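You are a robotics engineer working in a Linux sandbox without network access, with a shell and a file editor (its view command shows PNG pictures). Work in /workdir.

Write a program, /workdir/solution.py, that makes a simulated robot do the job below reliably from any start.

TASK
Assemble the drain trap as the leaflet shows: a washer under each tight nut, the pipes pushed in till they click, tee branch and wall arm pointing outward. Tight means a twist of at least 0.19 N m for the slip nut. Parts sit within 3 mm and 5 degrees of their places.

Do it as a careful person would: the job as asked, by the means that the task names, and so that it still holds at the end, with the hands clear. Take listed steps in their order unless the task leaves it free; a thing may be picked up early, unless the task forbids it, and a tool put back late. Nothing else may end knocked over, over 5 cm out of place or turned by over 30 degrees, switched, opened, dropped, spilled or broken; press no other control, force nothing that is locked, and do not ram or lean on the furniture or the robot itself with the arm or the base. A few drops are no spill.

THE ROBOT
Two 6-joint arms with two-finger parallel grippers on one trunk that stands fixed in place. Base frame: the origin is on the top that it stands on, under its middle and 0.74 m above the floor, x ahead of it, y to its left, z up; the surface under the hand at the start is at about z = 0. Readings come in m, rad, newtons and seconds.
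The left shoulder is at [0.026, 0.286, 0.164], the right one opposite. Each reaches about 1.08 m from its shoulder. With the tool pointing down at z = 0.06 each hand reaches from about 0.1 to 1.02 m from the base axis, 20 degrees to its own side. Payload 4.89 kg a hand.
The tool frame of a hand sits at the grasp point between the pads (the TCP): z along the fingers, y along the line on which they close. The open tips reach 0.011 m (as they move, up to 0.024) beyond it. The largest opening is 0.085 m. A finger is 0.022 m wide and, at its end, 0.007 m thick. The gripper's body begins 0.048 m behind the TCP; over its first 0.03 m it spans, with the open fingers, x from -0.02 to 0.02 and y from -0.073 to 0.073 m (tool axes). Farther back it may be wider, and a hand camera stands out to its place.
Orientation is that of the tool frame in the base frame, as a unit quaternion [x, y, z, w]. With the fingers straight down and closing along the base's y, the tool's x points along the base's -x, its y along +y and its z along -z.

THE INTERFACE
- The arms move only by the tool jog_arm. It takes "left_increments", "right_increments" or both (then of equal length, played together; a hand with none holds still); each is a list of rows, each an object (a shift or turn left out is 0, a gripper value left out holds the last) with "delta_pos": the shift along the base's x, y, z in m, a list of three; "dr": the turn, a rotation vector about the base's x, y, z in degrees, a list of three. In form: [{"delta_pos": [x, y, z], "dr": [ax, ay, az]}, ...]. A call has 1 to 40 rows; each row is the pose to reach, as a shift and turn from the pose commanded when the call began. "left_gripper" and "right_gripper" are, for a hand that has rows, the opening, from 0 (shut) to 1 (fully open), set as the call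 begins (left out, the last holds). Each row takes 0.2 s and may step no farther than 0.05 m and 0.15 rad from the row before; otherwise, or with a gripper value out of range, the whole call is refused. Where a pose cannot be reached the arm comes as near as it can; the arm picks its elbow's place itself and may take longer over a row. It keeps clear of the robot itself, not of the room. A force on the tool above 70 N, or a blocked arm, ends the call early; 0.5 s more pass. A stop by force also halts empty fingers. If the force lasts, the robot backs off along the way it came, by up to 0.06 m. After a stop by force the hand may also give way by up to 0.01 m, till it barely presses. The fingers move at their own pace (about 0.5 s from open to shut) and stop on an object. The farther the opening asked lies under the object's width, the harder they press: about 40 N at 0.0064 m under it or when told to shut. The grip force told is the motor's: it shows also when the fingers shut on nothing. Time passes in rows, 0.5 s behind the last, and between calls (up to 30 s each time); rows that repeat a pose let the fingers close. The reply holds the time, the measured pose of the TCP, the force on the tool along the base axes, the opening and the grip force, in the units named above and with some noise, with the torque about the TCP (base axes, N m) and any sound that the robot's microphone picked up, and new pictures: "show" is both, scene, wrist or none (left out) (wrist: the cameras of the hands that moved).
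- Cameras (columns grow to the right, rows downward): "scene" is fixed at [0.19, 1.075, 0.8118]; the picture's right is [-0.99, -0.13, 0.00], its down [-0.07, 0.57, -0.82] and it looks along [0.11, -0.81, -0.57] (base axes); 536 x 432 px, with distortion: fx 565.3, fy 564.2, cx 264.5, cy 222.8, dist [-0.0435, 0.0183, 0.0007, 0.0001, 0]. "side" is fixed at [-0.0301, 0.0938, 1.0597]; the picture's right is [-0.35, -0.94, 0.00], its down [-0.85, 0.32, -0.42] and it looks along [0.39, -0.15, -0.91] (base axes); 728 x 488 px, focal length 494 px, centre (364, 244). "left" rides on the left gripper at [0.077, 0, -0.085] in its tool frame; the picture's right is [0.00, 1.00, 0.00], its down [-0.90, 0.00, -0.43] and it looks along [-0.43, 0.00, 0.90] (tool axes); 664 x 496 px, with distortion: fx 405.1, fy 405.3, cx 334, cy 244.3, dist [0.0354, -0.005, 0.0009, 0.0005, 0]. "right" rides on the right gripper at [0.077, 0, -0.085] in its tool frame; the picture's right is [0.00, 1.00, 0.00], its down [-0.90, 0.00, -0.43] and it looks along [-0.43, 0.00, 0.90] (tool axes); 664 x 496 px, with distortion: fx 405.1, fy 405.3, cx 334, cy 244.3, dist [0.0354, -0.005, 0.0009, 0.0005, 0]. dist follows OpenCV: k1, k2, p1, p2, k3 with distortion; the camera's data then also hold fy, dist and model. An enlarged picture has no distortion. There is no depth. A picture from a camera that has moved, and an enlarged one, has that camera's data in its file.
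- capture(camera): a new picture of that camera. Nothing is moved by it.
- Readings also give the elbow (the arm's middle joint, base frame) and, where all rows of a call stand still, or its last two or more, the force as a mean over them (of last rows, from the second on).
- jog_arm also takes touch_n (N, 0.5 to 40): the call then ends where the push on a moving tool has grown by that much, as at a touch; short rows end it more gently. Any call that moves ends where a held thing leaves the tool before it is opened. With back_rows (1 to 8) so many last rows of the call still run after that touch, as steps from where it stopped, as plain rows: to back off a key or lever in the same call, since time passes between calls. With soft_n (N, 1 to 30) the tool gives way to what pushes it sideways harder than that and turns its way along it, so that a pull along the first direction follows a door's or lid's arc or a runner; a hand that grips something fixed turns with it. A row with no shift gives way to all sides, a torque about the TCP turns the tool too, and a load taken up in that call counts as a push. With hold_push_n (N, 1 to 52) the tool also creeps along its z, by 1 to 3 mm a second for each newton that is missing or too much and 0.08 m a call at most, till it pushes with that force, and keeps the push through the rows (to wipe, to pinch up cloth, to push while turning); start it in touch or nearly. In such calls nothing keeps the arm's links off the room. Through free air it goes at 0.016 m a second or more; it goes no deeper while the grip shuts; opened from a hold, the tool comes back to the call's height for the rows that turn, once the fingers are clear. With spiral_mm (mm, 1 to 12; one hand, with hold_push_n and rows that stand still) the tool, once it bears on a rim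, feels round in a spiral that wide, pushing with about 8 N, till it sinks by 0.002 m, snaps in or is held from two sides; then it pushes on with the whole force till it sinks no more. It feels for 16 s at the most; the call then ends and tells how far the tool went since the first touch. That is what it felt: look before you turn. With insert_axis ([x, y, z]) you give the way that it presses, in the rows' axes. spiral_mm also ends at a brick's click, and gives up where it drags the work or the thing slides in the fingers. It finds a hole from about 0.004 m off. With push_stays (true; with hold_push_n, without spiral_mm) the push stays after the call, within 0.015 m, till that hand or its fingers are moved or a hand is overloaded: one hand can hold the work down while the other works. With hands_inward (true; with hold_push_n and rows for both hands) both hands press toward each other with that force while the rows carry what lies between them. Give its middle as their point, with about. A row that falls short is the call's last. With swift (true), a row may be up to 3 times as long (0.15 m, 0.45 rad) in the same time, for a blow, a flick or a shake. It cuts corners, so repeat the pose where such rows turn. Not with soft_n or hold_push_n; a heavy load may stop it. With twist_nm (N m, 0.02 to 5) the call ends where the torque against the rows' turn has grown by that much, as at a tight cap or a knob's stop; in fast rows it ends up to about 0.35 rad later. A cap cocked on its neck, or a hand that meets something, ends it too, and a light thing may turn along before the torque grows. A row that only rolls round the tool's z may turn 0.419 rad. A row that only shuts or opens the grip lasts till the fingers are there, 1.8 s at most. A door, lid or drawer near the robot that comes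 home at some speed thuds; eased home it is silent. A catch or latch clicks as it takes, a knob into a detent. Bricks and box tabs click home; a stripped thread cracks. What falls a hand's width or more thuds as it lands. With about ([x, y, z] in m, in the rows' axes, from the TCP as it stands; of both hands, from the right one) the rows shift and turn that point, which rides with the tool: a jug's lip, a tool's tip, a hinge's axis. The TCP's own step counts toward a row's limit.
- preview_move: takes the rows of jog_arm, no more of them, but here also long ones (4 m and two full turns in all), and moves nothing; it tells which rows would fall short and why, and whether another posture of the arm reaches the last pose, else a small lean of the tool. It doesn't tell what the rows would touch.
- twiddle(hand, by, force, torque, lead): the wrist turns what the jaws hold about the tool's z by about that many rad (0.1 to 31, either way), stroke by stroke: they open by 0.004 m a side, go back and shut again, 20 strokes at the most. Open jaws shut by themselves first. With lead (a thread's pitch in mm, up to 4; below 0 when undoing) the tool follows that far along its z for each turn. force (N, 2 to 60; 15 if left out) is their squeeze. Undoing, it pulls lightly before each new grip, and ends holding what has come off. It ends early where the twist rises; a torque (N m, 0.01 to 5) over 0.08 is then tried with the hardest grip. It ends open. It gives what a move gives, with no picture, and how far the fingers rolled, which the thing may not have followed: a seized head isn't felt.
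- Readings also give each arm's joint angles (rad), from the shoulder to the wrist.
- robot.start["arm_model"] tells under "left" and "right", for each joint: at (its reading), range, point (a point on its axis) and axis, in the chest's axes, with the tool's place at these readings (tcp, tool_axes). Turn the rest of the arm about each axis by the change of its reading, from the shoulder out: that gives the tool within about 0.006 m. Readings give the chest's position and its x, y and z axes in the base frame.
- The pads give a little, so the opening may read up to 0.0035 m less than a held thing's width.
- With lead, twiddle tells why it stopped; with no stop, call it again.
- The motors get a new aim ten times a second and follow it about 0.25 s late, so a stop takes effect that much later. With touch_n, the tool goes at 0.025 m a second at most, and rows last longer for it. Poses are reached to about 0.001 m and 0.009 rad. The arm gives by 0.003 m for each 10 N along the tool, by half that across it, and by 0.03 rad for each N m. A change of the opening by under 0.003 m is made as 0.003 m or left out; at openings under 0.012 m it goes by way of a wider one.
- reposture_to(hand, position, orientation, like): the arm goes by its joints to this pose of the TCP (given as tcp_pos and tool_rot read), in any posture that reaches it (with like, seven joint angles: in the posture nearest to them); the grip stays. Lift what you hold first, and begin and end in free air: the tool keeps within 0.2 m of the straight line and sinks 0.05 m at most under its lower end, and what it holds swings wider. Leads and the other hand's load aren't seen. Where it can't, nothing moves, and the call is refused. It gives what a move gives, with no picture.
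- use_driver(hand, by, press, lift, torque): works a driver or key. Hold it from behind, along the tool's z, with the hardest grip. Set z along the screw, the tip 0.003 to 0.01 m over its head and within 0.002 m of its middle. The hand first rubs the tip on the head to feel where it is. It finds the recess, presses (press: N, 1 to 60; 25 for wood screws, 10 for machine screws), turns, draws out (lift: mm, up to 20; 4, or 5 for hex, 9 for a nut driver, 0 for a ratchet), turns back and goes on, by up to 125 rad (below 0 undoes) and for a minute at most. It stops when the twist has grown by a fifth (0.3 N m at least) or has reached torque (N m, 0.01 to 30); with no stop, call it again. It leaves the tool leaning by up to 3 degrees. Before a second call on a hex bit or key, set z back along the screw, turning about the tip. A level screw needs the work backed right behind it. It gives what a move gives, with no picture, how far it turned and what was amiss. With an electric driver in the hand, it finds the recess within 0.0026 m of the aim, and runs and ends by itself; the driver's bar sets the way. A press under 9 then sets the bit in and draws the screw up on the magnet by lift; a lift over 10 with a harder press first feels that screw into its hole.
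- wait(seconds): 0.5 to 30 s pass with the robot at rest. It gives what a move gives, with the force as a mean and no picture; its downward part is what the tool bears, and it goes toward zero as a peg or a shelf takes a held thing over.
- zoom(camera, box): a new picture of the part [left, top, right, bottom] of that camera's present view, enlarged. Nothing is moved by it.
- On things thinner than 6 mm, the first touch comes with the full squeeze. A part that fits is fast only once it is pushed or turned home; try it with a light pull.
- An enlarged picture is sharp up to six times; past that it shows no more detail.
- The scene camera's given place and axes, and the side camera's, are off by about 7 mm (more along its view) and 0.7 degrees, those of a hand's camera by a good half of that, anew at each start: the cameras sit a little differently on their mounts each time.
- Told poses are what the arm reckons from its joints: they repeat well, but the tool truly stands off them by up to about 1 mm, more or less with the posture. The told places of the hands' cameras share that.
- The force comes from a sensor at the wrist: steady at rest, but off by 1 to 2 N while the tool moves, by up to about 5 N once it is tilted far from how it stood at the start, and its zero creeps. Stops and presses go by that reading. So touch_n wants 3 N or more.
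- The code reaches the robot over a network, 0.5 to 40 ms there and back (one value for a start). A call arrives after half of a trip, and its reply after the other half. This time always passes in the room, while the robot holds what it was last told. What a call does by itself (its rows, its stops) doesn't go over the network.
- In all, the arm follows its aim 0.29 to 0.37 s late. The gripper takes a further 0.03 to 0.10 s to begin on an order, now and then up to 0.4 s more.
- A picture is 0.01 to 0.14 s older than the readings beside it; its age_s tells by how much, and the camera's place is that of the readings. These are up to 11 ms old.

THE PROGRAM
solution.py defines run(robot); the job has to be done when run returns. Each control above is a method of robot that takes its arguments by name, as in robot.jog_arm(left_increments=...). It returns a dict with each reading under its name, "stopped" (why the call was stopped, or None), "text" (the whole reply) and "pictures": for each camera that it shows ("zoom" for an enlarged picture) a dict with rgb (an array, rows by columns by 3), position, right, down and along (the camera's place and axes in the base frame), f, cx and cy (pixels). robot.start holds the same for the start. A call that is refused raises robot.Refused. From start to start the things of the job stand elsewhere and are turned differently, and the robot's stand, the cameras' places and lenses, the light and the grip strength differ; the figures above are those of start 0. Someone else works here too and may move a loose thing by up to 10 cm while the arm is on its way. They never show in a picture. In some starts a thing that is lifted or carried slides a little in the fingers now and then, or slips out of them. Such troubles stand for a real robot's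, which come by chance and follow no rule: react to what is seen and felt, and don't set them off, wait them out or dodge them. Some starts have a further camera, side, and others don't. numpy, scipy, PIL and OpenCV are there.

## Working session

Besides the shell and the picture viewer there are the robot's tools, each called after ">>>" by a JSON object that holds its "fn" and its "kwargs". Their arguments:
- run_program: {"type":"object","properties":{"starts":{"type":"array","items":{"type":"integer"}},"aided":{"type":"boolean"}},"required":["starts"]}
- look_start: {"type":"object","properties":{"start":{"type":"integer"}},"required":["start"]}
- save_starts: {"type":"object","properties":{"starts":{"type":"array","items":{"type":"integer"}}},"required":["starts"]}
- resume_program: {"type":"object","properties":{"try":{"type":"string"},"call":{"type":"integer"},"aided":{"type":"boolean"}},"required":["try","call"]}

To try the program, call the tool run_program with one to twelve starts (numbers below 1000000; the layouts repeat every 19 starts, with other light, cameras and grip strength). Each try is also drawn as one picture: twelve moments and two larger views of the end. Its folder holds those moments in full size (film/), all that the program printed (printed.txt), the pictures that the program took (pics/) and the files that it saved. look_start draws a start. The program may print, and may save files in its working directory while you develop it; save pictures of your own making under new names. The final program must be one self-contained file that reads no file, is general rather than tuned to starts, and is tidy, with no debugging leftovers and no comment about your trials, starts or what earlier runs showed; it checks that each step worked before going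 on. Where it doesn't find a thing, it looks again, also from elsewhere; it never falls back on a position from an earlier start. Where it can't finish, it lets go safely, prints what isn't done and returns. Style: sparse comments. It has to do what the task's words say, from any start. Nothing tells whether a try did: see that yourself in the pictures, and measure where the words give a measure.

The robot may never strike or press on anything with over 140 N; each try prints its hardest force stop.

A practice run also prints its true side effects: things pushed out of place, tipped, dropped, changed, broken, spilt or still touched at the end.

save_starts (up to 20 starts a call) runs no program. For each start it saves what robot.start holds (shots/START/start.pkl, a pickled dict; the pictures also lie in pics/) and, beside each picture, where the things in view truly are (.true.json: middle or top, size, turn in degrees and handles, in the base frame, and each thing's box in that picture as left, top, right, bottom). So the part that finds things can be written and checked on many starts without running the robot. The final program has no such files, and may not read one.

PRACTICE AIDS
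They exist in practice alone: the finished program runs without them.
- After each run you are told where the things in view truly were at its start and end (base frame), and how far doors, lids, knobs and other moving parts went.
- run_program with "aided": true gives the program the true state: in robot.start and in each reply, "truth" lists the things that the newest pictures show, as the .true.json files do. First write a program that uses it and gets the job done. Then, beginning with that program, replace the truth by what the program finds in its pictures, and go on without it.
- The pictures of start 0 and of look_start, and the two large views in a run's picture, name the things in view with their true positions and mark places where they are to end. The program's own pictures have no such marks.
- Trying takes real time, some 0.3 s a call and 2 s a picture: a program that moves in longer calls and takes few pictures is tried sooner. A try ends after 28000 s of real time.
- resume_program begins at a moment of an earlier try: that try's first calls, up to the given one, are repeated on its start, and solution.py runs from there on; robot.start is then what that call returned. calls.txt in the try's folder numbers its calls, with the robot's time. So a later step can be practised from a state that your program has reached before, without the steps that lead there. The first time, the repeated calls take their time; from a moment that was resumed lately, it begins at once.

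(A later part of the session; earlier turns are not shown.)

```bash
cd /workdir && cat src/f_scene.py src/g_eyes.py
```

```text
HAND_BODY = [(0, 0, -90, 38), (0, 0, -125, 42), (0, 0, -160, 45), (0, 0, -200, 45), (0, 0, -242, 55), (77, 0, -97, 28), (50, 0, -118, 25)]


def hand_balls(opening):
    """The hand as balls (x, y, z, radius) in the tool frame."""
    tip, y = tip_reach(opening) / MM, opening / 2 / MM
    balls = list(HAND_BODY)
    for s in (1, -1):
        balls += [(x, s * (y + 4), tip - z, 4.5) for x in (-7, 0, 7) for z in (4.5, 13)]
        balls += [(0, s * (y + 11), tip - 29, 12), (0, s * (y + 15), tip - 55, 16), (0, s * (46 + 0.24 * y), -66, 19)]
    return np.array(balls) * MM


def fingertips(pose, opening):
    return pose.world([(0, sign * (opening / 2 + 4 * MM), tip_reach(opening)) for sign in (1, -1)])


def base_gap(pose):
    """How much room the hand has to spare beside the other arm's base."""
    balls = np.array([(0, 0, -20, 149), (0, 0, -100, 142), (0, 0, -180, 145), (0, 0, -242, 118),
                      (77, 0, -111, 101), (0, 70, -50, 120), (0, -70, -50, 120)]) * MM
    d = pose.world(balls[:, :3]) - OTHER_BASE
    return np.min(np.hypot(np.hypot(d[:, 0], d[:, 1]), np.maximum(d[:, 2], 0)) - balls[:, 3])


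def clutter_height(x):
    """Beyond the work, the bench holds other people's things."""
    return np.clip((x - 0.37) * 1.6, 0, 0.28)


class Scene:
    """What stands on the bench and what the hand holds, and the ways that keep the hand clear of it."""

    def __init__(self, arm):
        self.arm = arm
        self.trap = None
        self.loose, self.fitted, self.homes = [], [], []
        self.held = None
        self.balked = []

    def assembly(self):
        return [part.on(self.trap) for part in self.fitted]

    def part_at(self, seat, kind):
        return next((part for part in self.fitted if part.kind is kind and np.linalg.norm(part.p - seat.p - kind.rest * UP) < 0.02), None)

    def columns(self, but=None):
        """Everything in the way as upright columns (x, y, radius, top), except for what stands at one place."""
        if not self.trap:
            return np.zeros((1, 4))
        low = np.array([(x, 0, 0.037, 0.062) for x in (-0.025, 0, 0.025)]
                       + [(x, y, 0.028, BOARD_TOP) for x in np.linspace(-0.07, 0.07, 5) for y in (-0.05, 0, 0.05)])
        low[:, :2] = self.trap.p[:2] + low[:, :2] @ self.trap.R[:2, :2].T
        groups = [(p, [(*p[:2], 0.026, TRAP_TOP)]) for p in self.trap.world([[-0.046, 0, 0], [0.046, 0, 0]])]
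        for home in self.homes:
            if home.kind.is_pipe:
                groups.append((home.p, [(*home.p[:2], 0.024, HOLDER_TOP)]))
            if home.kind is WALL_ARM:
                groups.append((home.p, [(*home.world([0.108, 0, 0])[:2], 0.02, home.p[2] - 0.015)]))
        for part in self.loose + self.assembly():
            middles, radii, rises = part.slices()
            groups.append((part.p, np.column_stack([middles[:, :2], radii, middles[:, 2] + rises])))
        return np.vstack([low] + [rows for p, rows in groups if but is None or flat(p - but) > 0.012])

    def bodies(self, pose, opening):
        """The hand and its load as rounded discs: middles, radii of the discs, roundings."""
        balls = hand_balls(opening)
        rows = np.column_stack([pose.world(balls[:, :3]), np.zeros(len(balls)), balls[:, 3]])
        if self.held:
            middles, radii, rises = self.held.on(pose).slices()
            rows = np.vstack([rows, np.column_stack([middles, radii - rises, rises])])
        return rows[:, :3], rows[:, 3], rows[:, 4]

    def cost(self, pose, opening, columns, room=12 * MM):
        """How awkward a pose is among these columns; infinite where it is out of reach or touches something."""
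        wrist, end, elbow, roll, stretch = self.arm.links(pose)
        if abs(roll) > MAX_ROLL or not 0.15 < stretch < 0.805:
            return np.inf
        p, disc, round_ = self.bodies(pose, opening)
        forearm = np.vstack([np.linspace(end, elbow, 8), (end + wrist) / 2])
        p, disc, round_ = np.vstack([forearm, p]), np.append(np.zeros(9), disc), np.append(np.full(9, 0.06), round_)
        columns = np.vstack([columns, MAST])
        beside = np.linalg.norm(p[:, None, :2] - columns[:, :2], axis=2) - columns[:, 2] - disc[:, None]
        above = p[:, 2:] - columns[:, 3]
        gap = (np.hypot(np.maximum(beside, 0), np.maximum(above, 0)) - round_[:, None]).min()
        gap = min(gap, np.min((p[:, 2] - round_)[:9 + len(HAND_BODY)]) - TRAY_RIM)
        if gap < 1.5 * MM:
            return np.inf
        clutter = np.max(clutter_height(p[:, 0] + disc + 0.7 * round_) - (p[:, 2] - round_))
        shelf = max(min(joint[0] + 0.06 - SHELF_X, joint[2] + 0.06 - SHELF_Z) for joint in (wrist, end, elbow))
        excess = np.array([(room - gap) / (0.4 * room), clutter / 0.015, shelf / 0.01, (0.005 - base_gap(pose)) / 0.003,
                           (abs(roll) - 130) / 30, (0.18 - stretch) / 0.02, (stretch - 0.76) / 0.02])
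        ends = np.vstack([wrist, fingertips(pose, opening)])
        return np.sum(np.maximum(excess, 0) ** 2) + sum(12 * np.exp(-np.sum((ends - at) ** 2, 1).min() / 0.017 ** 2) for at in self.balked)

    def safe_height(self, pose, opening, margin=0.022):
        p, disc, round_ = self.bodies(pose, opening)
        columns = self.columns()
        near = np.linalg.norm(p[:, None, :2] - columns[:, :2], axis=2) < columns[:, 2] + (disc + round_ + margin)[:, None]
        floor = np.maximum(np.max(near * columns[:, 3], 1), TRAP_TOP) + margin
        floor = np.maximum(floor, clutter_height(p[:, 0] + disc + round_))
        return pose.p[2] + np.max(floor - (p[:, 2] - round_))

    def lifted(self, pose):
        return pose.at(max(pose.p[2], self.safe_height(pose, self.arm.width)))

    def routes(self, goal):
        """Ways up, across and down to the goal."""
        start = self.arm.aim
        ts = np.linspace(0, 1, int(np.clip(max(flat(goal.p - start.p) / 0.03, start.turn_to(goal) / 0.25) + 2, 2, 24)))
        for bow in (0.0, 0.07):
            way = [start.toward(goal, t).moved(vec(bow * np.sin(np.pi * t), 0, 0)) for t in ts]
            z = np.array([self.lifted(pose).p[2] for pose in way])
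            z = np.maximum.reduce([z, np.append(z[1:], 0), np.append(0, z[:-1])])
            z = np.minimum(np.maximum.accumulate(z), np.maximum.accumulate(z[::-1])[::-1])
            yield [pose.at(height) for pose, height in zip(way, z)] + [goal]

    def reach(self, options, opening=None):
        """Takes (cost, poses) options, goes to the first pose of the best one whose poses can all be reached, and returns it."""
        options = [option for option in options if option[0] < np.inf]
        costs = np.array([option[0] for option in options])
        wrists = np.array([self.arm.links(option[1][-1])[0] for option in options])
        for _ in range(min(len(options), 30)):
            i = int(costs.argmin())
            poses = options[i][1]
            for way in self.routes(poses[0]):
                if self.arm.can(*way, *poses[1:]):
                    self.arm.go(*way, opening=opening)
                    return options[i]
            note('  no', show(poses[-1]), 'cost %.1f' % costs[i], self.arm.why[:150].replace('\n', ' '))  #DEV
            costs += 2 * np.exp(-np.sum((wrists - wrists[i]) ** 2, 1) / 0.03 ** 2)
            costs[i] = np.inf
        raise Trouble('the place is out of reach')

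    def look(self, target, distance, pitch=25, yaws=None, spread=0.3):
        """Brings the hand's camera to bear on the target, from the first of the yaws if it can."""
        arm, columns, options = self.arm, self.columns(), []
        yaws = arm.aim.yaw + np.array([0, -30, 30, -60, 60, -100, 100, -140, 140, -180, 180]) if yaws is None else yaws
        for i, yaw in enumerate(yaws):
            for change in (0, -10, 10, -25):
                poses = [looking_at(target, yaw, distance + more, pitch + change) for more in np.arange(0, 0.25, 0.02)]
                for pose in [pose for pose in poses if self.safe_height(pose, arm.width) <= pose.p[2]][:1]:
                    farther = np.linalg.norm(pose.p - poses[0].p)
                    options.append((spread * i + abs(change) / 10 + farther / 0.06 + self.cost(pose, arm.width, columns), [pose]))
        self.reach([option for option in options if option[0] < 25])


class Eyes:
    """Finds the trap and the parts with the working hand's camera."""

    def __init__(self, scene):
        self.scene, self.arm = scene, scene.arm
        self.before = {}

    def survey(self, places=(0.25, 0.0, -0.27), yaws=(-170, 0)):
        """Pictures of the bench, one after the other, each with the name of its view."""
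        for yaw in yaws:
            for y in places:
                try:
                    self.scene.look(vec(0.24 if yaw else 0.29, y, 0), 0.4, 15, yaw + np.array([0, -20, 20, 45]), 1.0)
                except Trouble:
                    continue
                yield (yaw, y), self.arm.picture()
            places = places[::-1]

    def find_board(self):
        for _, pic in self.survey((-0.03, 0.2, -0.25), (0, -170)):
            for board in guess_board(pic):
                board = locate([pic], board, self.scene.assembly(), span=(8, 8, 0), turn=(0, 0, 4))
                note(' board found', show(board))  #DEV
                if board.share > 0.3:
                    return board
        raise Trouble('the trap is not to be seen')

    def calibrate(self):
        """Works out how the camera sits on the hand, and where the trap is, from views of its sockets."""
        trap, seen = self.scene.trap, []
        for yaw, distance, pitch in ((0, 0.22, 25), (90, 0.19, 0), (-30, 0.3, 20), (-90, 0.19, 5), (-130, 0.26, -10), (-190, 0.2, 15)):
            try:
                self.scene.look(trap.p, distance, pitch, yaw + np.array([0, -20, 20, -40]))
            except Trouble:
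                continue
            pic = self.arm.zoom(trap.p, 0.085)
            found = locate([pic], Thing(BARE_TRAP, trap.p, trap.R), span=(18, 18, 6), turn=(0, 0, 3))
            note(' cal', show(self.arm.pose), show(found))  #DEV
            if found.share > 0.45:
                seen.append((pic, (found.p - pic.p) @ pic.R, wrap(found.yaw - trap.yaw)))
        if len(seen) < 4:
            raise Trouble('the sockets are not to be seen')
        spread = np.array([0.004, 0.004, 0.005, 0.007, 0.007, 0.007, 0.02, 0.02, 0.001, 3.0])

        def model(x):
            x = x * spread
            for pic, _, _ in seen:
                pic.correct(x[:6])
            return [(pic, Thing(BARE_TRAP, trap.p + x[6:9], rz(trap.yaw + x[9])), ()) for pic, _, _ in seen]

        def misses(x):
            return np.concatenate([x] + [np.append(((thing.p - pic.p) @ pic.R - at) / vec(0.4, 0.4, 1.5) / MM, x[9] * spread[9] - turn)
                                         for (pic, thing, _), (_, at, turn) in zip(model(x), seen)])

        fit = Fit(model, 10, x=least_squares(misses, np.zeros(10), loss='soft_l1').x)
        note('calibrated', fit.x[:3] * spread[:3] * 1e3, np.degrees(fit.x[3:6] * spread[3:6]).round(2).tolist(), show(model(fit.x)[0][1]), 'share %.2f' % fit.share)  #DEV
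        if fit.share < 0.45:
            raise Trouble('the views of the sockets do not agree')
        self.arm.mount[:] = fit.x[:6] * spread[:6]
        self.scene.trap = model(fit.x)[0][1]

    def label_on(self, side, turn):
        """Whether a grey label covers the middle of this long side of the wooden board; None if the view does not tell."""
        trap, arm = self.scene.trap, self.arm
        face = trap.world([0, side * 0.075, -0.109])
        try:
            self.scene.look(face, 0.28, -8, wrap(trap.yaw - side * 90 + 55) - 55 + turn + np.array([0, -20, 20, -40, 40]))
        except Trouble:
            return None
        pic, warmth = arm.zoom(face, 0.09), []
        xs, zs = np.arange(-92, 93, 2.0), np.arange(-113, -104, 2.0)
        for grid in ((xs, [60 * side, 68 * side], [-100]), (xs[abs(xs) > 79], [75 * side], zs), (xs[abs(xs) < 68], [75 * side], zs)):
            points = trap.world(np.stack(np.meshgrid(*grid), -1).reshape(-1, 3) * MM)
            clear = pic.inside(pic.project(points)) & ~pic.fingers.hides(pic.p, points)
            if clear.sum() < 20:
                return None
            warmth.append(np.median(sample(channels(pic), pic.project(points[clear])) @ WARMER))
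        top, ends, middle = warmth
        note(' label', side, show(arm.pose), np.array(warmth) * 100)  #DEV
        if abs(top - ends) < 0.1 and (ends - middle > 0.15 or abs(ends - middle) < 0.07):
            return bool(ends - middle > 0.15)
        return None

    def orient_trap(self):
        """Seen from the board's label, socket A is the left one."""
        trap = self.scene.trap
        far = 1 if trap.R[0, 1] > 0 else -1
        for side, turn in ((far, 0), (-far, 0), (far, 30), (-far, -30)):
            labelled = self.label_on(side, turn)
            if labelled is not None:
                self.scene.trap = Thing(BARE_TRAP, trap.p, rz(trap.yaw + 180 * (labelled == (side > 0))))
                return
        raise Trouble('the label of the board is not to be seen')

    def list_parts(self):
        """Looks the bench over for the parts as they are laid out."""
        scene, seen = self.scene, []
        wanted = {kind: kind.count for kind in KINDS}
        sockets = [scene.trap.world([x, 0, z]) for x in (-0.046, 0.046) for z in (-0.03, 0)]
        for view, pic in self.survey():
            self.before[view] = pic
            for part in sorted((part for kind in KINDS for part in rough_parts(pic, kind)), key=lambda part: -part.share):
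                known = sockets + [other.p for _, other in seen if other.share > (0.75 if other.kind is part.kind else 0.85)]
                if not any(in_line(pic.p, p, part.p) for p in known):
                    seen.append((pic.p, self.measure(part, (3, 3, 3), (0, 0, 3 * part.kind.keyed))))
                    note('     ?', part.kind.name, show(part), show(seen[-1][1]))  #DEV
        scene.loose = []
        for eye, part in sorted(seen, key=lambda pair: -pair[1].share):
            if part.share > 0.55 and wanted[part.kind] and not any(in_line(eye, other.p, part.p) for other in scene.loose):
                scene.loose.append(part)
                wanted[part.kind] -= 1
        scene.homes = list(scene.loose)
        for part in scene.loose: note('  ', part.kind.name, show(part))  #DEV

    def glance(self, guess):
        """How a part would lie there, by one enlarged picture; the distance to it stays uncertain."""
        pic = self.arm.zoom(guess.middle, guess.shape.size + 0.02)
        part = likeliest([pic], variants(guess), (12, 12, 24), frame_of(pic.p - guess.middle))
        part.ray = pic.p - part.middle
        note('  glance', part.kind.name, show(guess), '->', show(part))  #DEV
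        return part

    def examine(self, part):
        """The whole pose of a part, from two close views."""
        pics = []
        for pitch, turns in ((25, (0, -30, 30, -60, 60, -100, 100, -140, 140)), (5, (-90, 90, -60, 60, -130, 130, 180, -180, 0))):
            self.scene.look(part.middle, 0.17 + part.shape.size, pitch, self.arm.aim.yaw + np.array(turns))
            pics.append(self.arm.zoom(part.middle, part.shape.size + 0.03))
        part = likeliest(pics, variants(part), (3, 3, 21), frame_of(part.ray))
        note('  examined', part.kind.name, show(part))  #DEV
        return part

    def sightings(self, kind, hint):
        """Whatever may be an unlisted part of this kind: first where the hint has it, then all over the bench."""
        scene = self.scene
        places = sorted((0.25, 0.0, -0.27), key=lambda y: abs(y - self.arm.aim.p[1]))
        if hint:
            with suppress(Trouble):
                scene.look(hint.middle, 0.26, 15)
                yield self.glance(hint)
        for view, pic in self.survey(places):
            known, parts = [part.middle for part in scene.loose + scene.assembly() if part.kind is kind], []
            for guess in fallen_parts(pic, self.before.get(view, pic), kind)[:4] + list(rough_parts(pic, kind)):
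                if not any(in_line(pic.p, p, guess.middle) for p in known):
                    parts.append(self.glance(guess))
                    known += [guess.middle] * int(parts[-1].share > 0.6)
            yield from sorted(parts, key=lambda part: -part.share)

    def search(self, kind, hint=None):
        """Lists anew a part that has slipped from the fingers or is not where it was."""
        scene, found, tried = self.scene, [], []
        for part in self.sightings(kind, hint):
            if part.share < 0.45 or any(np.linalg.norm(part.middle - p) < 0.006 for p in tried):
                continue
            tried.append(part.middle)
            with suppress(Trouble):
                part = self.examine(part)
                if not any(np.linalg.norm(part.middle - other.middle) < 0.006 for other in scene.loose + scene.assembly()):
                    found.append(part)
            if found and found[-1].share > 0.56:
                break
        scene.loose += sorted((part for part in found if part.share > 0.45), key=lambda part: part.share)[-1:]

    def recheck_trap(self):
        scene, arm = self.scene, self.arm
        scene.look(scene.trap.p - 0.1 * UP, 0.36, 20)
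        in_the_way = scene.assembly() + ([scene.held.on(arm.pose)] if scene.held else [])
        board = locate([arm.picture()], Thing(BOARD, scene.trap.p, scene.trap.R), in_the_way, span=(8, 8, 0), turn=(0, 0, 4))
        note(' board', show(board))  #DEV
        if board.share < 0.4:
            board = self.find_board()
            note(' board anew', show(board))  #DEV
        turn = wrap(2 * (board.yaw - scene.trap.yaw)) / 2
        if flat(board.p - scene.trap.p) > 2.5 * MM or abs(turn) > 1.2:
            scene.trap = Thing(BARE_TRAP, vec(*board.p[:2], scene.trap.p[2]), rz(scene.trap.yaw + turn))

    def measure(self, thing, span, turn=(0, 0, 0), axes=np.eye(3), others=()):
        pic = self.arm.zoom(thing.middle, thing.shape.size + (max(span) + 3) * MM)
        return locate([pic], thing, others, span, turn, axes)

    def measure_held(self, slack):
        """Looks how the part sits between the fingers; slack (mm) is how far it may have slid."""
        scene, pose = self.scene, self.arm.pose
        guess, y = scene.held.on(pose), pose.R[:, 1]
        axes = np.stack([unit(np.cross(y, UP)), y, unit(np.cross(np.cross(y, UP), y))], 1)
        part = self.measure(guess, (slack, 1.5, slack), (0.7, slack, 3 * guess.kind.keyed), axes)
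        if part.share < 0.55 and slack > 5:
            swung = [Thing(guess.shape, pose.p + rot(y * a) @ (guess.p - pose.p), rot(y * a) @ guess.R) for a in np.arange(-0.6, 0.61, 0.12)]
            part = max(part, likeliest([part.pics[0]], swung, (15, 1.5, 18), axes), key=lambda part: part.share)
        note(' held', show(part), 'change', (part.within(pose).p - scene.held.p) * 1e3)  #DEV
        if part.share > 0.42:
            scene.held = part.within(pose)
        return part.share > 0.42
```

```bash
cd /workdir && cat src/d_shapes.py src/e_find.py
```

```text
SEATED, FREE, FALLEN = range(3)


def socket(shape, x=0, z=0):
    at = vec(x, 0, z)
    shape.rim(25.05, 0, origin=at).rim(22.8, 0, origin=at).rim(19.45, -2.7, LIGHTER, origin=at)
    return shape.bulk(22.8, 25, at, at - 3 * UP).bulk(0, 25, at - 3.3 * UP, at - 23.5 * UP)


def washer(state, z=0):
    at, shape = z * UP, Shape()
    shape.rim(22.1, 0, -REDDER, -1, at).rim(19.47, -0.5, REDDER, 1, at).rim(19.72, -9, REDDER, -1, at)
    return shape.rim(22.15, -6.3 if state == SEATED else -9, -REDDER, 1, at).bulk(19.6, 22.0, at, at - 9 * UP)


def nut(state, z=0):
    at, shape = z * UP, Shape()
    shape.rim(20.85, 0, origin=at).rim(27.75, -0.3, origin=at)
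    if state == FALLEN:
        shape.rim(19.7, -2.3).rim(26.2, -20).rim(28.6, -20).flanks(np.linspace((0, 0, -2), (0, 0, -18), 8), 28.3)
    else:
        shape.rim(19.8, -1, origin=at).rim(28.5, -20, outline=1, origin=at, n=30)
    return shape.bulk(20.3, 27.5, at, at - 3 * UP).bulk(25.8, 27.8, at - UP, at - 20 * UP)


def spigot(shape, top, bottom, state):
    """The plain lower end of a pipe, part of which a holder or a socket hides."""
    if state == SEATED:
        return shape.pipe(19.1, (0, 0, top), (0, 0, bottom + 36), 12)
    shape.pipe(19.1, (0, 0, top), (0, 0, bottom), 12 if state == FREE else int((top - bottom) / 2.5))
    return shape.rim(19.0, bottom, outline=1, n=80 if state == FREE else 40)


def tee(state):
    at, x = vec(0, 0, -46.5), vec(1, 0, 0)
    if state == FALLEN:
        shape = Shape().rim(25, 0).pipe(24.7, (0, 0, 0), (0, 0, -23.7), 10).pipe(22.55, (0, 0, -23.7), (0, 0, -66.5), 18)
    else:
        shape = socket(Shape()).rim(25, -23.7, outline=1, n=30).pipe(22.55, (0, 0, -23.7), (0, 0, -66.5), 8)
    n = 36 if state == FALLEN else 60
    shape.rim(22.55, -66.5, outline=1, n=30).pipe(21.5, at + 32 * x, at + 52 * x).bulk(0, 19, at, at + 32 * x)
    return spigot(shape.rim(21.5, 32, origin=at, axis=x, n=n).rim(21.5, 52, origin=at, axis=x, n=n), -66.5, -110, state)


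def wall_arm(state):
    a = np.radians(np.linspace(0, 90, 21))[:, None]
    bend = 35 * np.hstack([1 - np.cos(a), 0 * a, np.sin(a) - 1])
    shape = Shape().flanks(bend, 19.1).pipe(19.1, (35, 0, 0), (135, 0, 0), 8 if state == FREE else 30)
    if state != FREE:
        shape.rim(19.1, 135, axis=vec(1, 0, 0))
    for i in range(0, 20, 4):
        shape.bulk(0, 19, bend[i], bend[i + 4])
    return spigot(shape, -35, -90, state)


def tailpiece(state):
    shape = Shape().rim(22.55, 0).rim(*((22.55, -3) if state == FALLEN else (16.9, 0)))
    return spigot(shape.bulk(0, 22.5, (0, 0, 0), (0, 0, -3)), -3, -85, state)


def board(shape):
    for out, along, half, wide in ((vec(1, 0, 0), vec(0, 1, 0), 95, 75), (vec(0, 1, 0), vec(1, 0, 0), 75, 95)):
        for sign in (1, -1):
            for z, outline in ((-100, -1), (-118, 1)):
                middle = sign * half * out + z * UP
                shape.line(middle - 0.9 * wide * along, middle + 0.9 * wide * along, sign * out, -WARMER, outline)
    for x in (-46, 46):
        shape.bulk(0, 24, (x, 0, -23), (x, 0, -70))
    return shape.bulk(0, 34, (-46, 0, -70), (46, 0, -70))


SOCKET = socket(Shape())
SEALED = washer(SEATED, 6.3).rim(25.05, 0).bulk(0, 25, (0, 0, -3.3), (0, 0, -23.5))
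NUTTED = nut(SEATED, 9)
BOARD = board(Shape())
BARE_TRAP = socket(socket(Shape(), -46), 46)
TRAY_FLOOR, TRAY_RIM, BOARD_TOP, HOLDER_TOP, TRAP_TOP, NUT_TIGHT = 0.004, 0.012, 0.018, 0.034, 0.118, 0.009
ALL_ROUND = [(offset, 0) for offset in range(0, 360, 15)]


class Kind:
    """A kind of part, in mm. Its frame has z up its axis and x along its branch; length runs from there to its lower end.
    It meets mouth on its socket, sinks in by travel and rests at that height over it. Slices (x, z, radius) enclose it.
    Taken from the top or from the side, it has a width, the fingers reach down it by a bite, and the hand may be turned
    round it by certain offsets, each at a cost."""

    def __init__(self, name, count, draw, length, mouth, travel, rest, slices, top, side, pitches):
        self.name, self.count, self.mouth, self.top, self.side, self.pitches = name, count, mouth, top, side, pitches
        self.length, self.travel, self.rest, self.width = np.array([length, travel, rest, top[0]]) * MM
        self.opening = self.width + 0.014
        self.slices = np.array(slices) * MM
        self.is_pipe, self.keyed = length > 50, self.slices[:, 0].any()
        self.seated, self.free, self.fallen = shapes = [draw(state) for state in (SEATED, FREE, FALLEN)]
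        self.shape = self.seated if self.is_pipe else self.free
        for shape in shapes:
            shape.kind = self


WASHER = Kind('washer', 3, washer, 9, SOCKET, 3, 6.2, [(0, 0, 22.5), (0, -9, 22.5)],
              top=(44.2, 5.4, ALL_ROUND), side=(44.2, 5.4, ALL_ROUND), pitches=(0, 8, 16, 24, 32, -8, -16))
NUT = Kind('slip nut', 3, nut, 20, SEALED, 11, 15, [(0, 0, 29), (0, -20, 29)],
           top=(56, 14, ALL_ROUND), side=(56, 19, ALL_ROUND), pitches=(0, 8, 16, 24, 32, 40, -8, -16))
TEE = Kind('tee', 1, tee, 110, NUTTED, 33, 86,
           [(0, 0, 25), (0, -22, 25), (0, -44, 23), (0, -66, 23), (0, -88, 19), (0, -110, 19), (37, -47, 23)],
           top=(48.5, 22, [(180 + s * a, cost) for s in (1, -1) for a, cost in ((45, 0), (75, 0.5), (105, 1.5), (135, 3))]),
           side=(48.5, 22, ALL_ROUND), pitches=(0, 8))
WALL_ARM = Kind('wall arm', 1, wall_arm, 90, NUTTED, 33, 66,
                [(0, -35, 19), (0, -62, 19), (0, -90, 19), (10, -8, 22)] + [(x, 0, 20) for x in range(30, 126, 19)],
                top=(38.1, 38, [(0, 0), (180, 30)]),
                side=(38.1, 60, [(s * a, abs(a - 90) / 10) for s in (1, -1) for a in (80, 90, 100, 110)]), pitches=(0, 8, -8))
TAILPIECE = Kind('tailpiece', 1, tailpiece, 85, NUTTED, 33, 61, [(0, 0, 23), (0, -28, 19), (0, -56, 19), (0, -85, 19)],
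                 top=(45, 16, ALL_ROUND), side=(38.1, 48, ALL_ROUND), pitches=(0, 8, 16))
KINDS = (WASHER, NUT, WALL_ARM, TEE, TAILPIECE)


class Plan:
    """A picture redrawn as seen from above, true to scale at height z."""

    def __init__(self, pic, z, cell=1.0 * MM):
        self.z, self.cell = z, cell
        xs, ys = np.arange(*BENCH_X, cell), np.arange(*BENCH_Y, cell)
        uv = pic.project(np.stack([*np.meshgrid(xs, ys, indexing='ij'), np.full((len(xs), len(ys)), z)], -1))
        self.seen = pic.inside(uv)
        image = channels(pic)
        if cell * pic.scale(pic.p + (pic.p[2] - z) * pic.R[:, 2]) > 1.5:
            image = cv2.GaussianBlur(image, (0, 0), 0.5 * cell * pic.f[0] / (pic.p[2] - z))
        self.image = sample(image, uv)

    def peaks(self, score, floor, count, apart):
        score, found = np.where(self.seen, score, -1.0), []
        while len(found) < count and score.max() > floor:
            i, j = np.unravel_index(score.argmax(), score.shape)
            found.append((float(score[i, j]), vec(BENCH_X[0] + i * self.cell, BENCH_Y[0] + j * self.cell, self.z), (i, j)))
            k = int(apart / self.cell)
            score[max(i - k, 0):i + k + 1, max(j - k, 0):j + k + 1] = -1.0
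        return found

    def offsets(self, reach):
        k = int(reach / self.cell)
        return np.mgrid[-k:k + 1, -k:k + 1] * self.cell

    def mean_over(self, image, weights):
        return cv2.filter2D(image.astype(np.float32), -1, weights.astype(np.float32), borderType=cv2.BORDER_CONSTANT)

    def grain(self, weights=(1, 1, 1)):
        """The direction across the edge at each place, as a complex number of twice its angle."""
        gx, gy = (cv2.Sobel(self.image, cv2.CV_32F, *d) / 8 * weights for d in ((0, 1), (1, 0)))
        return np.sum((gx + 1j * gy) ** 2, -1) / (np.sum(gx * gx + gy * gy, -1) + 0.02 ** 2) * self.seen

    def agreement(self, grain, pattern):
        return self.mean_over(grain.real, pattern.real) + self.mean_over(grain.imag, pattern.imag)

    def rings(self, radii):
        """How well edges run round each place at these radii."""
        x, y = self.offsets(max(radii) + 3 * MM)
        band = sum(np.exp(-0.5 * ((np.hypot(x, y) - r) / (0.8 * MM)) ** 2) for r in radii)
        return self.agreement(self.grain(), band / band.sum() * np.exp(2j * np.arctan2(y, x)))

    def outlines(self, grain, thing):
        """How well the thing's edges, seen from straight above, fit with its middle at each place."""
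        eye = thing.middle + 2 * UP
        points, tangents, _ = thing.edges(eye)
        across = -(tangents[:, 0] + 1j * tangents[:, 1]) ** 2 * ~thing.hides(eye, points)
        k = int(thing.shape.size / self.cell) + 15
        pattern = np.zeros((2 * k + 1, 2 * k + 1), complex)
        np.add.at(pattern, tuple(np.round((points - eye)[:, :2] / self.cell).astype(int).T + k), across / np.abs(across).sum())
        return self.agreement(grain, gaussian_filter(pattern, 0.8))

    def oblongs(self, image, length, width, margin, least=False):
        """For each place, the best contrast of an oblong there with its two flanks, and that oblong's heading."""
        x, y = self.offsets(np.hypot(length, width) / 2 + 1.5 * margin)
        scores, yaws = [], np.arange(0, 180, 5.0)
        for yaw in yaws:
            c, s = heading(yaw)[:2]
            u, v = np.abs(x * c + y * s) - length / 2, y * c - x * s
            if least:
                bands = [(u < 0) & (np.abs(sign * v - width / 2 - d * margin / 2) < margin / 2) for sign in (1, -1) for d in (-1, 1)]
                a, b, c, d = (self.mean_over(image, band / band.sum()) for band in bands)
                scores.append(np.minimum(a - b, c - d))
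            else:
                edge = np.maximum(u, np.abs(v) - width / 2)
                inner, outer = (edge < 0) & (edge > -margin), (edge > 0) & (edge < margin)
                scores.append(self.mean_over(image, inner / inner.sum() - outer / outer.sum()))
        return np.max(scores, 0), yaws[np.argmax(scores, 0)]


def tint(pic):
    """The colour of grey things in this picture."""
    image = channels(pic)[::4, ::4].reshape(-1, 3)
    return np.median(image[image[:, 0] > np.median(image[:, 0])], 0)


def guess_board(pic):
    plan = Plan(pic, BOARD_TOP, 3 * MM)
    wood = np.clip((plan.image - tint(pic)) @ WARMER / 0.3, 0, 1) * plan.seen
    score, yaw = plan.oblongs(wood, 0.19, 0.15, 0.015)
    return [Thing(BOARD, vec(*p[:2], TRAP_TOP), rz(yaw[at])) for _, p, at in plan.peaks(score, 0.3, 2, 0.1)]


def guess_parts(pic, kind):
    z = TRAY_FLOOR + kind.length
    if kind is WALL_ARM:
        plan = Plan(pic, z, 2 * MM)
        score, yaw = plan.oblongs(plan.image @ vec(1, 1, 0), 0.12, 0.038, 0.01, least=True)
        return [(p - 0.06 * heading(a), a) for _, p, at in plan.peaks(score, 0.1, 2, 0.04) for a in (yaw[at], yaw[at] + 180)]
    plan = Plan(pic, z)
    if kind is WASHER:
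        r = np.hypot(*plan.offsets(0.032))
        ring, beside = np.abs(r - 0.021) < 0.0025, np.abs(np.abs(r - 0.021) - 0.008) < 0.002
        found = plan.peaks(plan.mean_over(plan.image[..., 1], ring / ring.sum() - beside / beside.sum()), 0.12, 5, 0.03)
    else:
        radii = {NUT: (0.02, 0.0278), TEE: (0.0195, 0.025), TAILPIECE: (0.017, 0.0225)}[kind]
        found = plan.peaks(plan.rings(radii), 0.33, 6, 0.02)
    return [(p, 0.0) for _, p, _ in found]


def best_heading(pic, thing):
    def score(yaw):
        return Sight(pic, Thing(thing.shape, thing.p, rz(yaw))).scores(np.zeros((1, 3)), 1.5 * MM)[0]
    return max(np.arange(0, 360, 6.0), key=score)


def rough_parts(pic, kind):
    """Things in the picture that may be parts of this kind."""
    for p, yaw in guess_parts(pic, kind):
        part = Thing(kind.shape, p, rz(yaw))
        if kind is WALL_ARM:
            part = locate([pic], part, span=(30, 6, 0), turn=(0, 0, 4), axes=part.R)
        part = locate([pic], part, span=(5, 5, 3), turn=(0, 0, 4 * (kind is WALL_ARM)))
        if kind is TEE and part.share > 0.25:
            part = locate([pic], Thing(kind.shape, part.p, rz(best_heading(pic, part))), span=(2, 2, 2), turn=(0, 0, 6))
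        if part.share > 0.28:
            yield part


def fallen_parts(pic, before, kind):
    """Things that may be parts of this kind, lying anyhow, and that an earlier picture does not show."""
    if kind.is_pipe:
        heights, cell = (0.022,), 2 * MM
        rests = [rz(yaw) @ ry(90) @ rz(roll) for yaw in np.arange(0, 360, 7.5) for roll in (90, -90)[:1 + kind.keyed]]
    else:
        heights, cell = (0.014, 0.07, 0.125), 1.25 * MM
        rests = [np.eye(3)] + [rz(yaw) @ ry(25) for yaw in range(0, 360, 45)] + [rz(yaw) @ ry(90) for yaw in range(0, 180, 15)]
    weights, found = (0, 1, 0) if kind is WASHER else (1, 1, 1), []
    for z in heights:
        plan = Plan(pic, z, cell)
        grain = plan.grain(weights) - Plan(before, z, cell).grain(weights)
        scores = np.array([plan.outlines(grain, Thing(kind.fallen, np.zeros(3), R)) for R in rests])
        for score, p, at in plan.peaks(scores.max(0), 0.42, 4, 0.03):
            R = rests[scores[:, at[0], at[1]].argmax()]
            found.append((score, Thing(kind.fallen, p - R @ kind.fallen.middle, R)))
    return [part for _, part in sorted(found, key=lambda pair: -pair[0])]


def variants(part):
    """The ways in which a part may lie that looks like this from afar."""
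    kind = part.kind
    if not kind.is_pipe:
        part = Thing(kind.fallen, part.p, part.R)
        rests = [np.eye(3)] + [rz(yaw) @ ry(tilt) for tilt, step in ((12, 60), (24, 30), (36, 30)) for yaw in range(0, 360, step)]
        rests += [R @ ry(180) for R in rests if kind is NUT]
        rests += [rz(yaw) @ ry(tilt) for yaw in range(0, 360, 12) for tilt in (70, 90) if 50 < part.tilt < 130]
    elif part.shape is kind.fallen:
        level = rz(bearing(part.axis))[:, 1]
        rests = [rz(yaw + flip) @ rot(level * np.radians(tilt)) @ part.R @ rz(roll * (20 if kind is TEE else 8))
                 for flip in (0, 180)[:2 - kind.keyed] for yaw in (-4, 0, 4) for tilt in range(-16, 17, 8)
                 for roll in (range(-2, 3) if kind.keyed else [0])]
    else:
        rests = [part.R @ rz(yaw) @ ry(tilt) for yaw in (-8, 0, 8) for tilt in (0, 6)]
    return [part.turned(R) for R in rests]


def roughness(pic, points, part):
    """How much the picture shows, other than the part, at these points."""
    points = points[~part.hides(pic.p, points) & ~pic.fingers.hides(pic.p, points) & pic.inside(pic.project(points))]
    if len(points) < 20:
        return 0.1
    steps = np.array([(1, 0, 0), (-1, 0, 0), (0, 1, 0), (0, -1, 0)]) * MM
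    a, b, c, d = sample(channels(pic), pic.project(points + steps[:, None]))
    return float(np.mean(np.clip(np.linalg.norm(np.hstack([a - b, c - d]), axis=1) / 0.15 - 0.3, 0, 1)))


def in_line(eye, a, b):
    """Whether one place lies behind the other as seen from the eye."""
    return np.linalg.norm(np.cross(a - eye, unit(b - eye))) < 0.025
```

```bash
cd /workdir && cat src/c_fit.py; cat sim.py tools.py last.sh
```

```text
def sample(image, uv):
    uv = np.asarray(uv, np.float32)
    rows = uv.reshape(-1, uv.shape[-2], 2)
    out = cv2.remap(image, rows[..., 0].copy(), rows[..., 1].copy(), cv2.INTER_LINEAR, borderMode=cv2.BORDER_REPLICATE)
    return out.reshape(uv.shape[:-1] + image.shape[2:])


def channels(pic):
    """Logarithm of brightness, redness and yellowness; shade changes only the first."""
    if pic.channels is None:
        rgb = cv2.GaussianBlur(pic.rgb.astype(np.float32), (0, 0), 1.0)
        r, g, b = (np.log(rgb[..., i] + 12.0) for i in range(3))
        pic.channels = np.dstack([np.log(rgb.mean(2) + 12.0), r - g, g - b])
    return pic.channels


def strength(change, polarity):
    """How well a change of the channels fits an edge; a polarity of zeros takes any change."""
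    polarity = polarity.reshape(polarity.shape[:1] + (1,) * (change.ndim - 2) + (3,))
    return np.where(polarity.any(-1), np.sum(change * polarity, -1), np.linalg.norm(change, axis=-1) - 0.01)


def frame_of(axis):
    axis = unit(np.asarray(axis, float))
    side = unit(np.cross([0.0, 1.0, 0.0] if abs(axis[1]) < 0.9 else [1.0, 0.0, 0.0], axis))
    return np.stack([side, np.cross(axis, side), axis], 1)


ANY, LIGHTER, REDDER, WARMER = np.zeros(3), vec(1, 0, 0), vec(0, 1, 0), vec(0, 0.7, 0.7)
RAY = np.concatenate([np.arange(1.2, 12, 1.2), np.arange(12, 170, 2.8)]) * MM


class Shape:
    """Edges and bulk of a thing in its own frame, given in mm. A polarity is the change of colour going outward."""

    def __init__(self):
        self.blocks, self.tubes = [], []

    def add(self, points, tangents, out, radius, polarity, outline=0):
        n = len(points)
        self.blocks.append((points * MM, tangents, out, np.full(n, radius * MM), np.tile(polarity, (n, 1)),
                            np.full(n, outline), np.full(n, len(self.blocks))))
        (self.points, self.tangents, self.out, self.radius, self.polarity, self.outline,
         self.block) = map(np.concatenate, zip(*self.blocks))
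        self.middle = (self.points.min(0) + self.points.max(0)) / 2
        self.size = float(np.linalg.norm(self.points - self.middle, axis=1).max())
        return self

    def rim(self, radius, height, polarity=ANY, outline=0, origin=(0, 0, 0), axis=UP, n=60):
        """With outline +1 or -1, only the arc counts whose outward side faces toward or away from the camera."""
        F = frame_of(axis)
        a = (np.arange(n)[:, None] + 0.5) * 2 * np.pi / n
        out = np.cos(a) * F[:, 0] + np.sin(a) * F[:, 1]
        return self.add(origin + height * F[:, 2] + radius * out, np.cross(F[:, 2], out), out, 0, polarity, outline)

    def flanks(self, line, radius):
        """The two outlines of a pipe that runs along the line."""
        tangents = np.gradient(line, axis=0)
        tangents /= np.linalg.norm(tangents, axis=1, keepdims=True)
        for sign in (1, -1):
            self.add(line, sign * tangents, tangents, radius, ANY)
        return self

    def line(self, start, end, out, polarity, outline, n=16):
        points = np.linspace(start, end, 2 * n + 1)[1::2]
        along = unit(np.subtract(end, start))
        return self.add(points, np.tile(along, (n, 1)), np.tile(out, (n, 1)), 0, polarity, outline)

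    def bulk(self, inner, outer, start, end):
        start, end = np.array(start) * MM, np.array(end) * MM
        self.tubes.append((start, unit(end - start), np.linalg.norm(end - start), inner * MM, outer * MM))
        return self

    def pipe(self, radius, start, end, n=16):
        return self.flanks(np.linspace(start, end, 2 * n + 1)[1::2], radius).bulk(0, radius, start, end)


class Thing:
    def __init__(self, shape, p, R=np.eye(3)):
        self.shape, self.p, self.R = shape, np.array(p, float), R

    @property
    def kind(self):
        return self.shape.kind

    @property
    def axis(self):
        return self.R[:, 2]

    @property
    def yaw(self):
        return bearing(self.R[:, 0])

    @property
    def tilt(self):
        return float(np.degrees(np.arccos(np.clip(self.R[2, 2], -1, 1))))

    @property
    def middle(self):
        return self.world(self.shape.middle)

    def turned(self, R):
        return Thing(self.shape, self.middle - R @ self.shape.middle, R)

    def slices(self):
        """Middles and radii of the discs along a part's axis and the balls along its branch, and how far they reach up."""
        x, z, r = self.kind.slices.T
        return self.world(np.column_stack([x, 0 * x, z])), r, r * np.where(x > 0, 1, flat(self.axis))

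    def world(self, local):
        return self.p + np.asarray(local) @ self.R.T

    def local(self, world):
        return (np.asarray(world) - self.p) @ self.R

    def on(self, frame):
        return Thing(self.shape, frame.world(self.p), frame.R @ self.R)

    def within(self, frame):
        return Thing(self.shape, frame.local(self.p), frame.R.T @ self.R)

    def changed(self, x):
        return Thing(self.shape, self.p + x[:3], rot(x[3:]) @ self.R)

    def edges(self, eye):
        s = self.shape
        points, tangents, out = self.world(s.points), s.tangents @ self.R.T, s.out @ self.R.T
        round_ = s.radius > 0
        if round_.any():
            t, r = tangents[round_], s.radius[round_, None]
            to = eye - points[round_]
            to -= t * np.sum(to * t, 1, keepdims=True)
            far = np.maximum(np.linalg.norm(to, axis=1, keepdims=True), 1.01 * r)
            out[round_] = to * r / far ** 2 + np.cross(t, to / far) * np.sqrt(1 - (r / far) ** 2)
            points[round_] += r * out[round_]
        return points, tangents, out

    def hides(self, eye, points):
        to = eye - points
        rays = points[:, None] + RAY[:, None] * (to / np.linalg.norm(to, axis=1, keepdims=True))[:, None]
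        local = (rays - self.p) @ self.R
        hidden = np.zeros(len(points), bool)
        for start, axis, length, inner, outer in self.shape.tubes:
            h = (local - start) @ axis
            r2 = np.sum((local - start) ** 2, -1) - h * h
            hidden |= ((h > 0) & (h < length) & (r2 >= inner * (inner + 0.8 * MM)) & (r2 < (outer - 0.4 * MM) ** 2)).any(1)
        return hidden


class Fingers:
    def __init__(self, pose, width):
        self.pose, self.width = pose, width

    def hides(self, eye, points):
        eye, points = self.pose.local(eye), self.pose.local(points)
        way = np.where(np.abs(points - eye) < 1e-9, 1e-9, points - eye)
        tip, y = tip_reach(self.width) + 1.5 * MM, self.width / 2 - 1.5 * MM
        hidden = np.zeros(len(points), bool)
        for low, high in (((-0.0125, y, -0.06), (0.0125, y + 0.011, tip)),
                          ((-0.0125, y, -0.06), (0.0125, y + 0.022, tip - 0.018)),
                          ((-0.02, y - 0.005, -0.08), (0.02, y + 0.036, tip - 0.045))):
            for side in ([1, 1, 1], [1, -1, 1]):
                a, b = (np.multiply(low, side) - eye) / way, (np.multiply(high, side) - eye) / way
                enter, leave = np.minimum(a, b).max(1), np.maximum(a, b).min(1)
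                hidden |= (enter < leave) & (enter < 1)
        return hidden


class Sight:
    """The edges of a thing as one picture shows them."""

    def __init__(self, pic, thing, others=()):
        self.pic, self.thing = pic, thing
        points, tangents, out = thing.edges(pic.p)
        use = (thing.shape.outline * np.sum((pic.p - points) * out, 1) >= 0) | ((pic.p - points) @ thing.axis < 0)
        for body in (thing, *others):
            use &= ~body.hides(pic.p, points)
        self.due = int(use.sum())
        self.use = use & pic.inside(pic.project(points), 4) & ~pic.fingers.hides(pic.p, points)
        self.points, self.polarity = points[self.use], thing.shape.polarity[self.use]
        self.uv = pic.project(self.points)
        self.along = pic.project(self.points + 1e-4 * tangents[self.use]) - self.uv
        self.along /= np.linalg.norm(self.along, axis=1, keepdims=True) + 1e-12
        normal = self.along[:, ::-1] * [1, -1]
        self.normal = normal * np.sign(np.sum(normal * (pic.project(self.points + 1e-4 * out[self.use]) - self.uv), 1))[:, None]
        self.scale = pic.scale(thing.p)

    def scores(self, shifts, blur):
        """How well the edges match under each of the small shifts (m)."""
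        if not len(self.uv):
            return np.zeros(len(shifts))
        image = channels(self.pic)
        gap = max(1.0, blur * self.scale)
        if gap > 1.5:
            image = cv2.GaussianBlur(image, (0, 0), 0.7 * gap)
        J = np.stack([self.pic.project(self.points + d) - self.uv for d in np.eye(3) * MM], 1) / MM
        uv = self.uv[:, None] + np.einsum('sk,nkj->nsj', shifts, J)
        change = sample(image, uv + gap * self.normal[:, None]) - sample(image, uv - gap * self.normal[:, None])
        value = strength(change, self.polarity)
        return np.mean(np.sign(value) * np.sqrt(np.minimum(np.abs(value), 0.2)) * self.pic.inside(uv), 0)

    def match(self, reach):
        """Finds, for each point, the best edge in the picture within reach (m)."""
        self.found, self.weight = self.uv, np.zeros(len(self.uv))
        if not len(self.uv):
            return self
        span = max(2.0, reach * self.scale)
        s = np.arange(-np.ceil(span) - 1.5, np.ceil(span) + 1.6, 0.5)
        lines = self.uv[:, None] + s[None, :, None] * self.normal[:, None]
        profile = np.mean([sample(channels(self.pic), lines + t * self.along[:, None]) for t in (-3, -1.5, 0, 1.5, 3)], 0)
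        slope = strength(profile[:, 4:] - profile[:, :-4], self.polarity)
        s = s[2:-2]
        peak = (slope[:, 1:-1] >= slope[:, :-2]) & (slope[:, 1:-1] > slope[:, 2:])
        merit = np.where(peak, np.sqrt(np.clip(slope[:, 1:-1], 0, 0.25)), 0) * np.exp(-0.5 * (s[1:-1] / span) ** 2)
        i, k = np.arange(len(merit)), merit.argmax(1) + 1
        a, b, c = slope[i, k - 1], slope[i, k], slope[i, k + 1]
        offset = s[k] + 0.25 * (a - c) / np.minimum(a - 2 * b + c, -1e-9)
        self.found = self.uv + np.clip(offset, -span, span)[:, None] * self.normal
        self.weight = np.clip((b - 0.012) / 0.06, 0, 1) * (merit.max(1) > 0)
        return self

    def misses(self, thing):
        uv = self.pic.project(thing.edges(self.pic.p)[0][self.use])
        return np.sum((uv - self.found) * self.normal, 1) / self.scale


class Fit:
    """Fits the n numbers of model(x), which yields (picture, thing, things in the way), to the edges in the pictures.
    The numbers are scaled so that 1 is a likely size."""

    def __init__(self, model, n, reaches=(1.2, 0.8, 0.5, 0.4, 0.4), x=None):
        x = np.zeros(n) if x is None else np.array(x, float)
        for reach in np.array(reaches) * MM:
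            sights = [Sight(*seen).match(reach) for seen in model(x)]
            weight = np.concatenate([s.weight for s in sights])

            def misses(v):
                return np.concatenate([s.misses(seen[1]) for s, seen in zip(sights, model(v))])

            r0 = misses(x)
            J = np.stack([(misses(x + d) - r0) / 1e-3 for d in np.eye(n) * 1e-3], 1)
            step = np.zeros(n)
            for soft in max(reach, 1.5 / min(s.scale for s in sights)) * np.array([1, 0.5, 0.3, 0.25, 0.25]):
                w = weight / (1 + ((r0 + J @ step) / soft) ** 2) ** 2 / (0.5 * MM) ** 2
                step = -np.linalg.solve(J.T @ (w[:, None] * J) + np.eye(n), J.T @ (w * r0) + x)
            x = x + step
        self.x, self.sights = x, sights
        self.miss = misses(x)
        limit = np.concatenate([np.full(len(s.uv), max(0.25 * MM, 0.7 / s.scale)) for s in sights])
        self.good = (weight > 0.1) & (np.abs(self.miss) < limit)
        self.share = self.good.sum() / max(len(weight), 0.6 * sum(s.due for s in sights), 1)


def locate(pics, thing, others=(), span=(6, 6, 0), turn=(0, 0, 0), axes=np.eye(3)):
    """The thing, sought within span (mm) and turn (degrees) of where it is thought to be, and the share of its edges seen."""
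    span = np.array(span, float) * MM
    spread = np.concatenate([np.maximum(span, 0.02 * MM), np.radians(np.maximum(turn, 0.01))])
    start = thing
    for reach in (span, np.minimum(span, span.max() / 6)):
        step = max(reach.max() / 9, 0.25 * MM)
        grid = [np.arange(-(r // d), r // d + 1) * d for r, d in zip(reach, (step, step, max(2 * step, reach[2] / 2.01)))]
        shifts = np.stack(np.meshgrid(*grid), -1).reshape(-1, 3) @ axes.T
        best = sum(Sight(pic, start, others).scores(shifts, 0.6 * step) for pic in pics).argmax()
        start = Thing(thing.shape, start.p + shifts[best], thing.R)

    def placed(x):
        return thing.changed(((x * spread).reshape(2, 3) @ axes.T).ravel())

    first = np.concatenate([(start.p - thing.p) @ axes, np.zeros(3)]) / spread
    wide = (4.0, 2.0) if max(turn) > 2 and thing.shape.size > 0.032 else ()
    fit = Fit(lambda x: [(pic, placed(x), others) for pic in pics], 6, wide + (1.2, 0.8, 0.5, 0.4, 0.4), first)
    found = placed(fit.x)
    found.share, found.pics = fit.share, pics
    found.fit = fit  #DEV
    return found


def likeliest(pics, guesses, span, axes):
    """The best of these guesses at how a thing lies, each sought within span (mm)."""
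    grid = [np.arange(-(r // d), r // d + 1) * d for r, d in zip(span, (1.5, 1.5, 6 / len(pics)))]
    shifts = np.stack(np.meshgrid(*grid), -1).reshape(-1, 3) @ axes.T * MM
    scores = np.array([sum(Sight(pic, guess).scores(shifts, MM) for pic in pics) for guess in guesses])
    best = [Thing(guesses[i].shape, guesses[i].p + shifts[scores[i].argmax()], guesses[i].R) for i in np.argsort(-scores.max(1))[:5]]
    return max((locate(pics, guess, span=(2, 2, 6), turn=(8, 8, 8), axes=axes) for guess in best), key=lambda thing: thing.share)
from tools import *
import solution as S
class R: pass
def job(s):
    r=R(); r.start=pickle.load(open(f'shots/{s}/start.pkl','rb')); j=S.Job(r); sc=j.scene; T=truths(s); t=T['clamped trap bend'][0]
    sc.trap=S.Thing(S.BARE_TRAP,[*t['centre'][:2],.118],rz(t['yaw']))
    for k,n in ((S.WASHER,'slip washer'),(S.NUT,'slip nut'),(S.TEE,'baffle tee'),(S.WALL_ARM,'wall arm'),(S.TAILPIECE,'tailpiece')):
        for t in T[n]:
            p=np.array(t['centre'])+{S.TEE:0.0135,S.WALL_ARM:-0.058}.get(k,0)*heading(t['yaw']); p[2]=.004+k.length
            sc.loose.append(S.Thing(k.shape,p,rz(t['yaw']+180*(k is S.TEE))))
    return j
import json,sys,glob,os,pickle
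import numpy as np, cv2
exec(open('/workdir/src/a_core.py').read())
def load(f, mount=np.zeros(6), width=0.085):
    d=json.load(open(f.replace('.png','.json'))); d['rgb']=cv2.imread(f.replace('.json','.png'))[:,:,::-1].copy()
    p=Picture(d, mount, None); R=p.told_R@CAM_AXES.T
    p.fingers=Fingers(Pose.of(p.told_p-R@CAM_AT,R,0),width)
    return p
def ray(p,uv):
    n=(np.array(uv,float)-p.c)/p.f
    if p.dist is not None:
        n=cv2.undistortPoints(np.array([[uv]],float),np.array([[p.f[0],0,p.c[0]],[0,p.f[1],p.c[1]],[0,0,1]]),p.dist)[0,0]
    return unit(p.R@np.array([*n,1]))
def tri(*obs):
    A=np.zeros((3,3));b=np.zeros(3)
    for p,uv in obs:
        d=ray(p,uv);M=np.eye(3)-np.outer(d,d);A+=M;b+=M@p.p
    return np.linalg.solve(A,b)
def onplane(p,uv,ax,val):
    d=ray(p,uv); return p.p+d*(val-p.p[ax])/d[ax]
for f in ('c_fit','d_shapes','e_find'): exec(open(f'/workdir/src/{f}.py').read())
def unwrap(pic,c,axis,r0,r1,h=0,n=720,res=0.05):
    F=frame_of(axis); a=np.linspace(0,2*np.pi,n,endpoint=False); r=np.arange(r0,r1,res*MM)
    out=np.cos(a)[:,None]*F[:,0]+np.sin(a)[:,None]*F[:,1]
    return sample(pic.rgb,pic.project(c+h*F[:,2]+r[:,None,None]*out[None]))
def truths(s):
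    T={}
    for f in glob.glob(f'/workdir/shots/{s%19}/pics/*.true.json'):
        for t in json.load(open(f))['things']: T[(t['name'],tuple(t['centre']))]=t
    out={}
    for t in T.values(): out.setdefault(t['name'],[]).append(t)
    return out
def draw(fit, k=None, zoom=1):
    out=[]; i=0
    for s in fit.sights:
        im=np.clip((s.pic.rgb/255.)**0.7*255,0,255).astype(np.uint8)[:,:,::-1].copy()
        g=fit.good[i:i+len(s.uv)]; i+=len(s.uv)
        prev=[o for o in out if o[0] is s.pic]
        if prev: im=prev[0][1]
        else: out.append((s.pic,im))
        for uv,ok in zip(s.uv,g): cv2.circle(im,tuple(int(v*16) for v in uv),22,(0,255,0) if ok else (255,0,255),-1,cv2.LINE_AA,4)
    return [o[1] for o in out]
def parts(fit):
    b=np.concatenate([s.thing.shape.block[s.use] for s in fit.sights])
    return ' '.join('%d:%d/%d'%(k,fit.good[b==k].sum(),(b==k).sum()) for k in np.unique(b))
from mont import mont
np.set_printoptions(suppress=True,linewidth=200,precision=2)
# last.sh cols width [from count]
P=${RUN:-$(ls -d runs/* | tail -1)}/pics;  F=($(ls $P/*.png | grep -v 000_)); python3 mont.py m1.png $1 $2 ${F[@]:${3:-0}:${4:-20}}; echo $P ${#F[@]}
```

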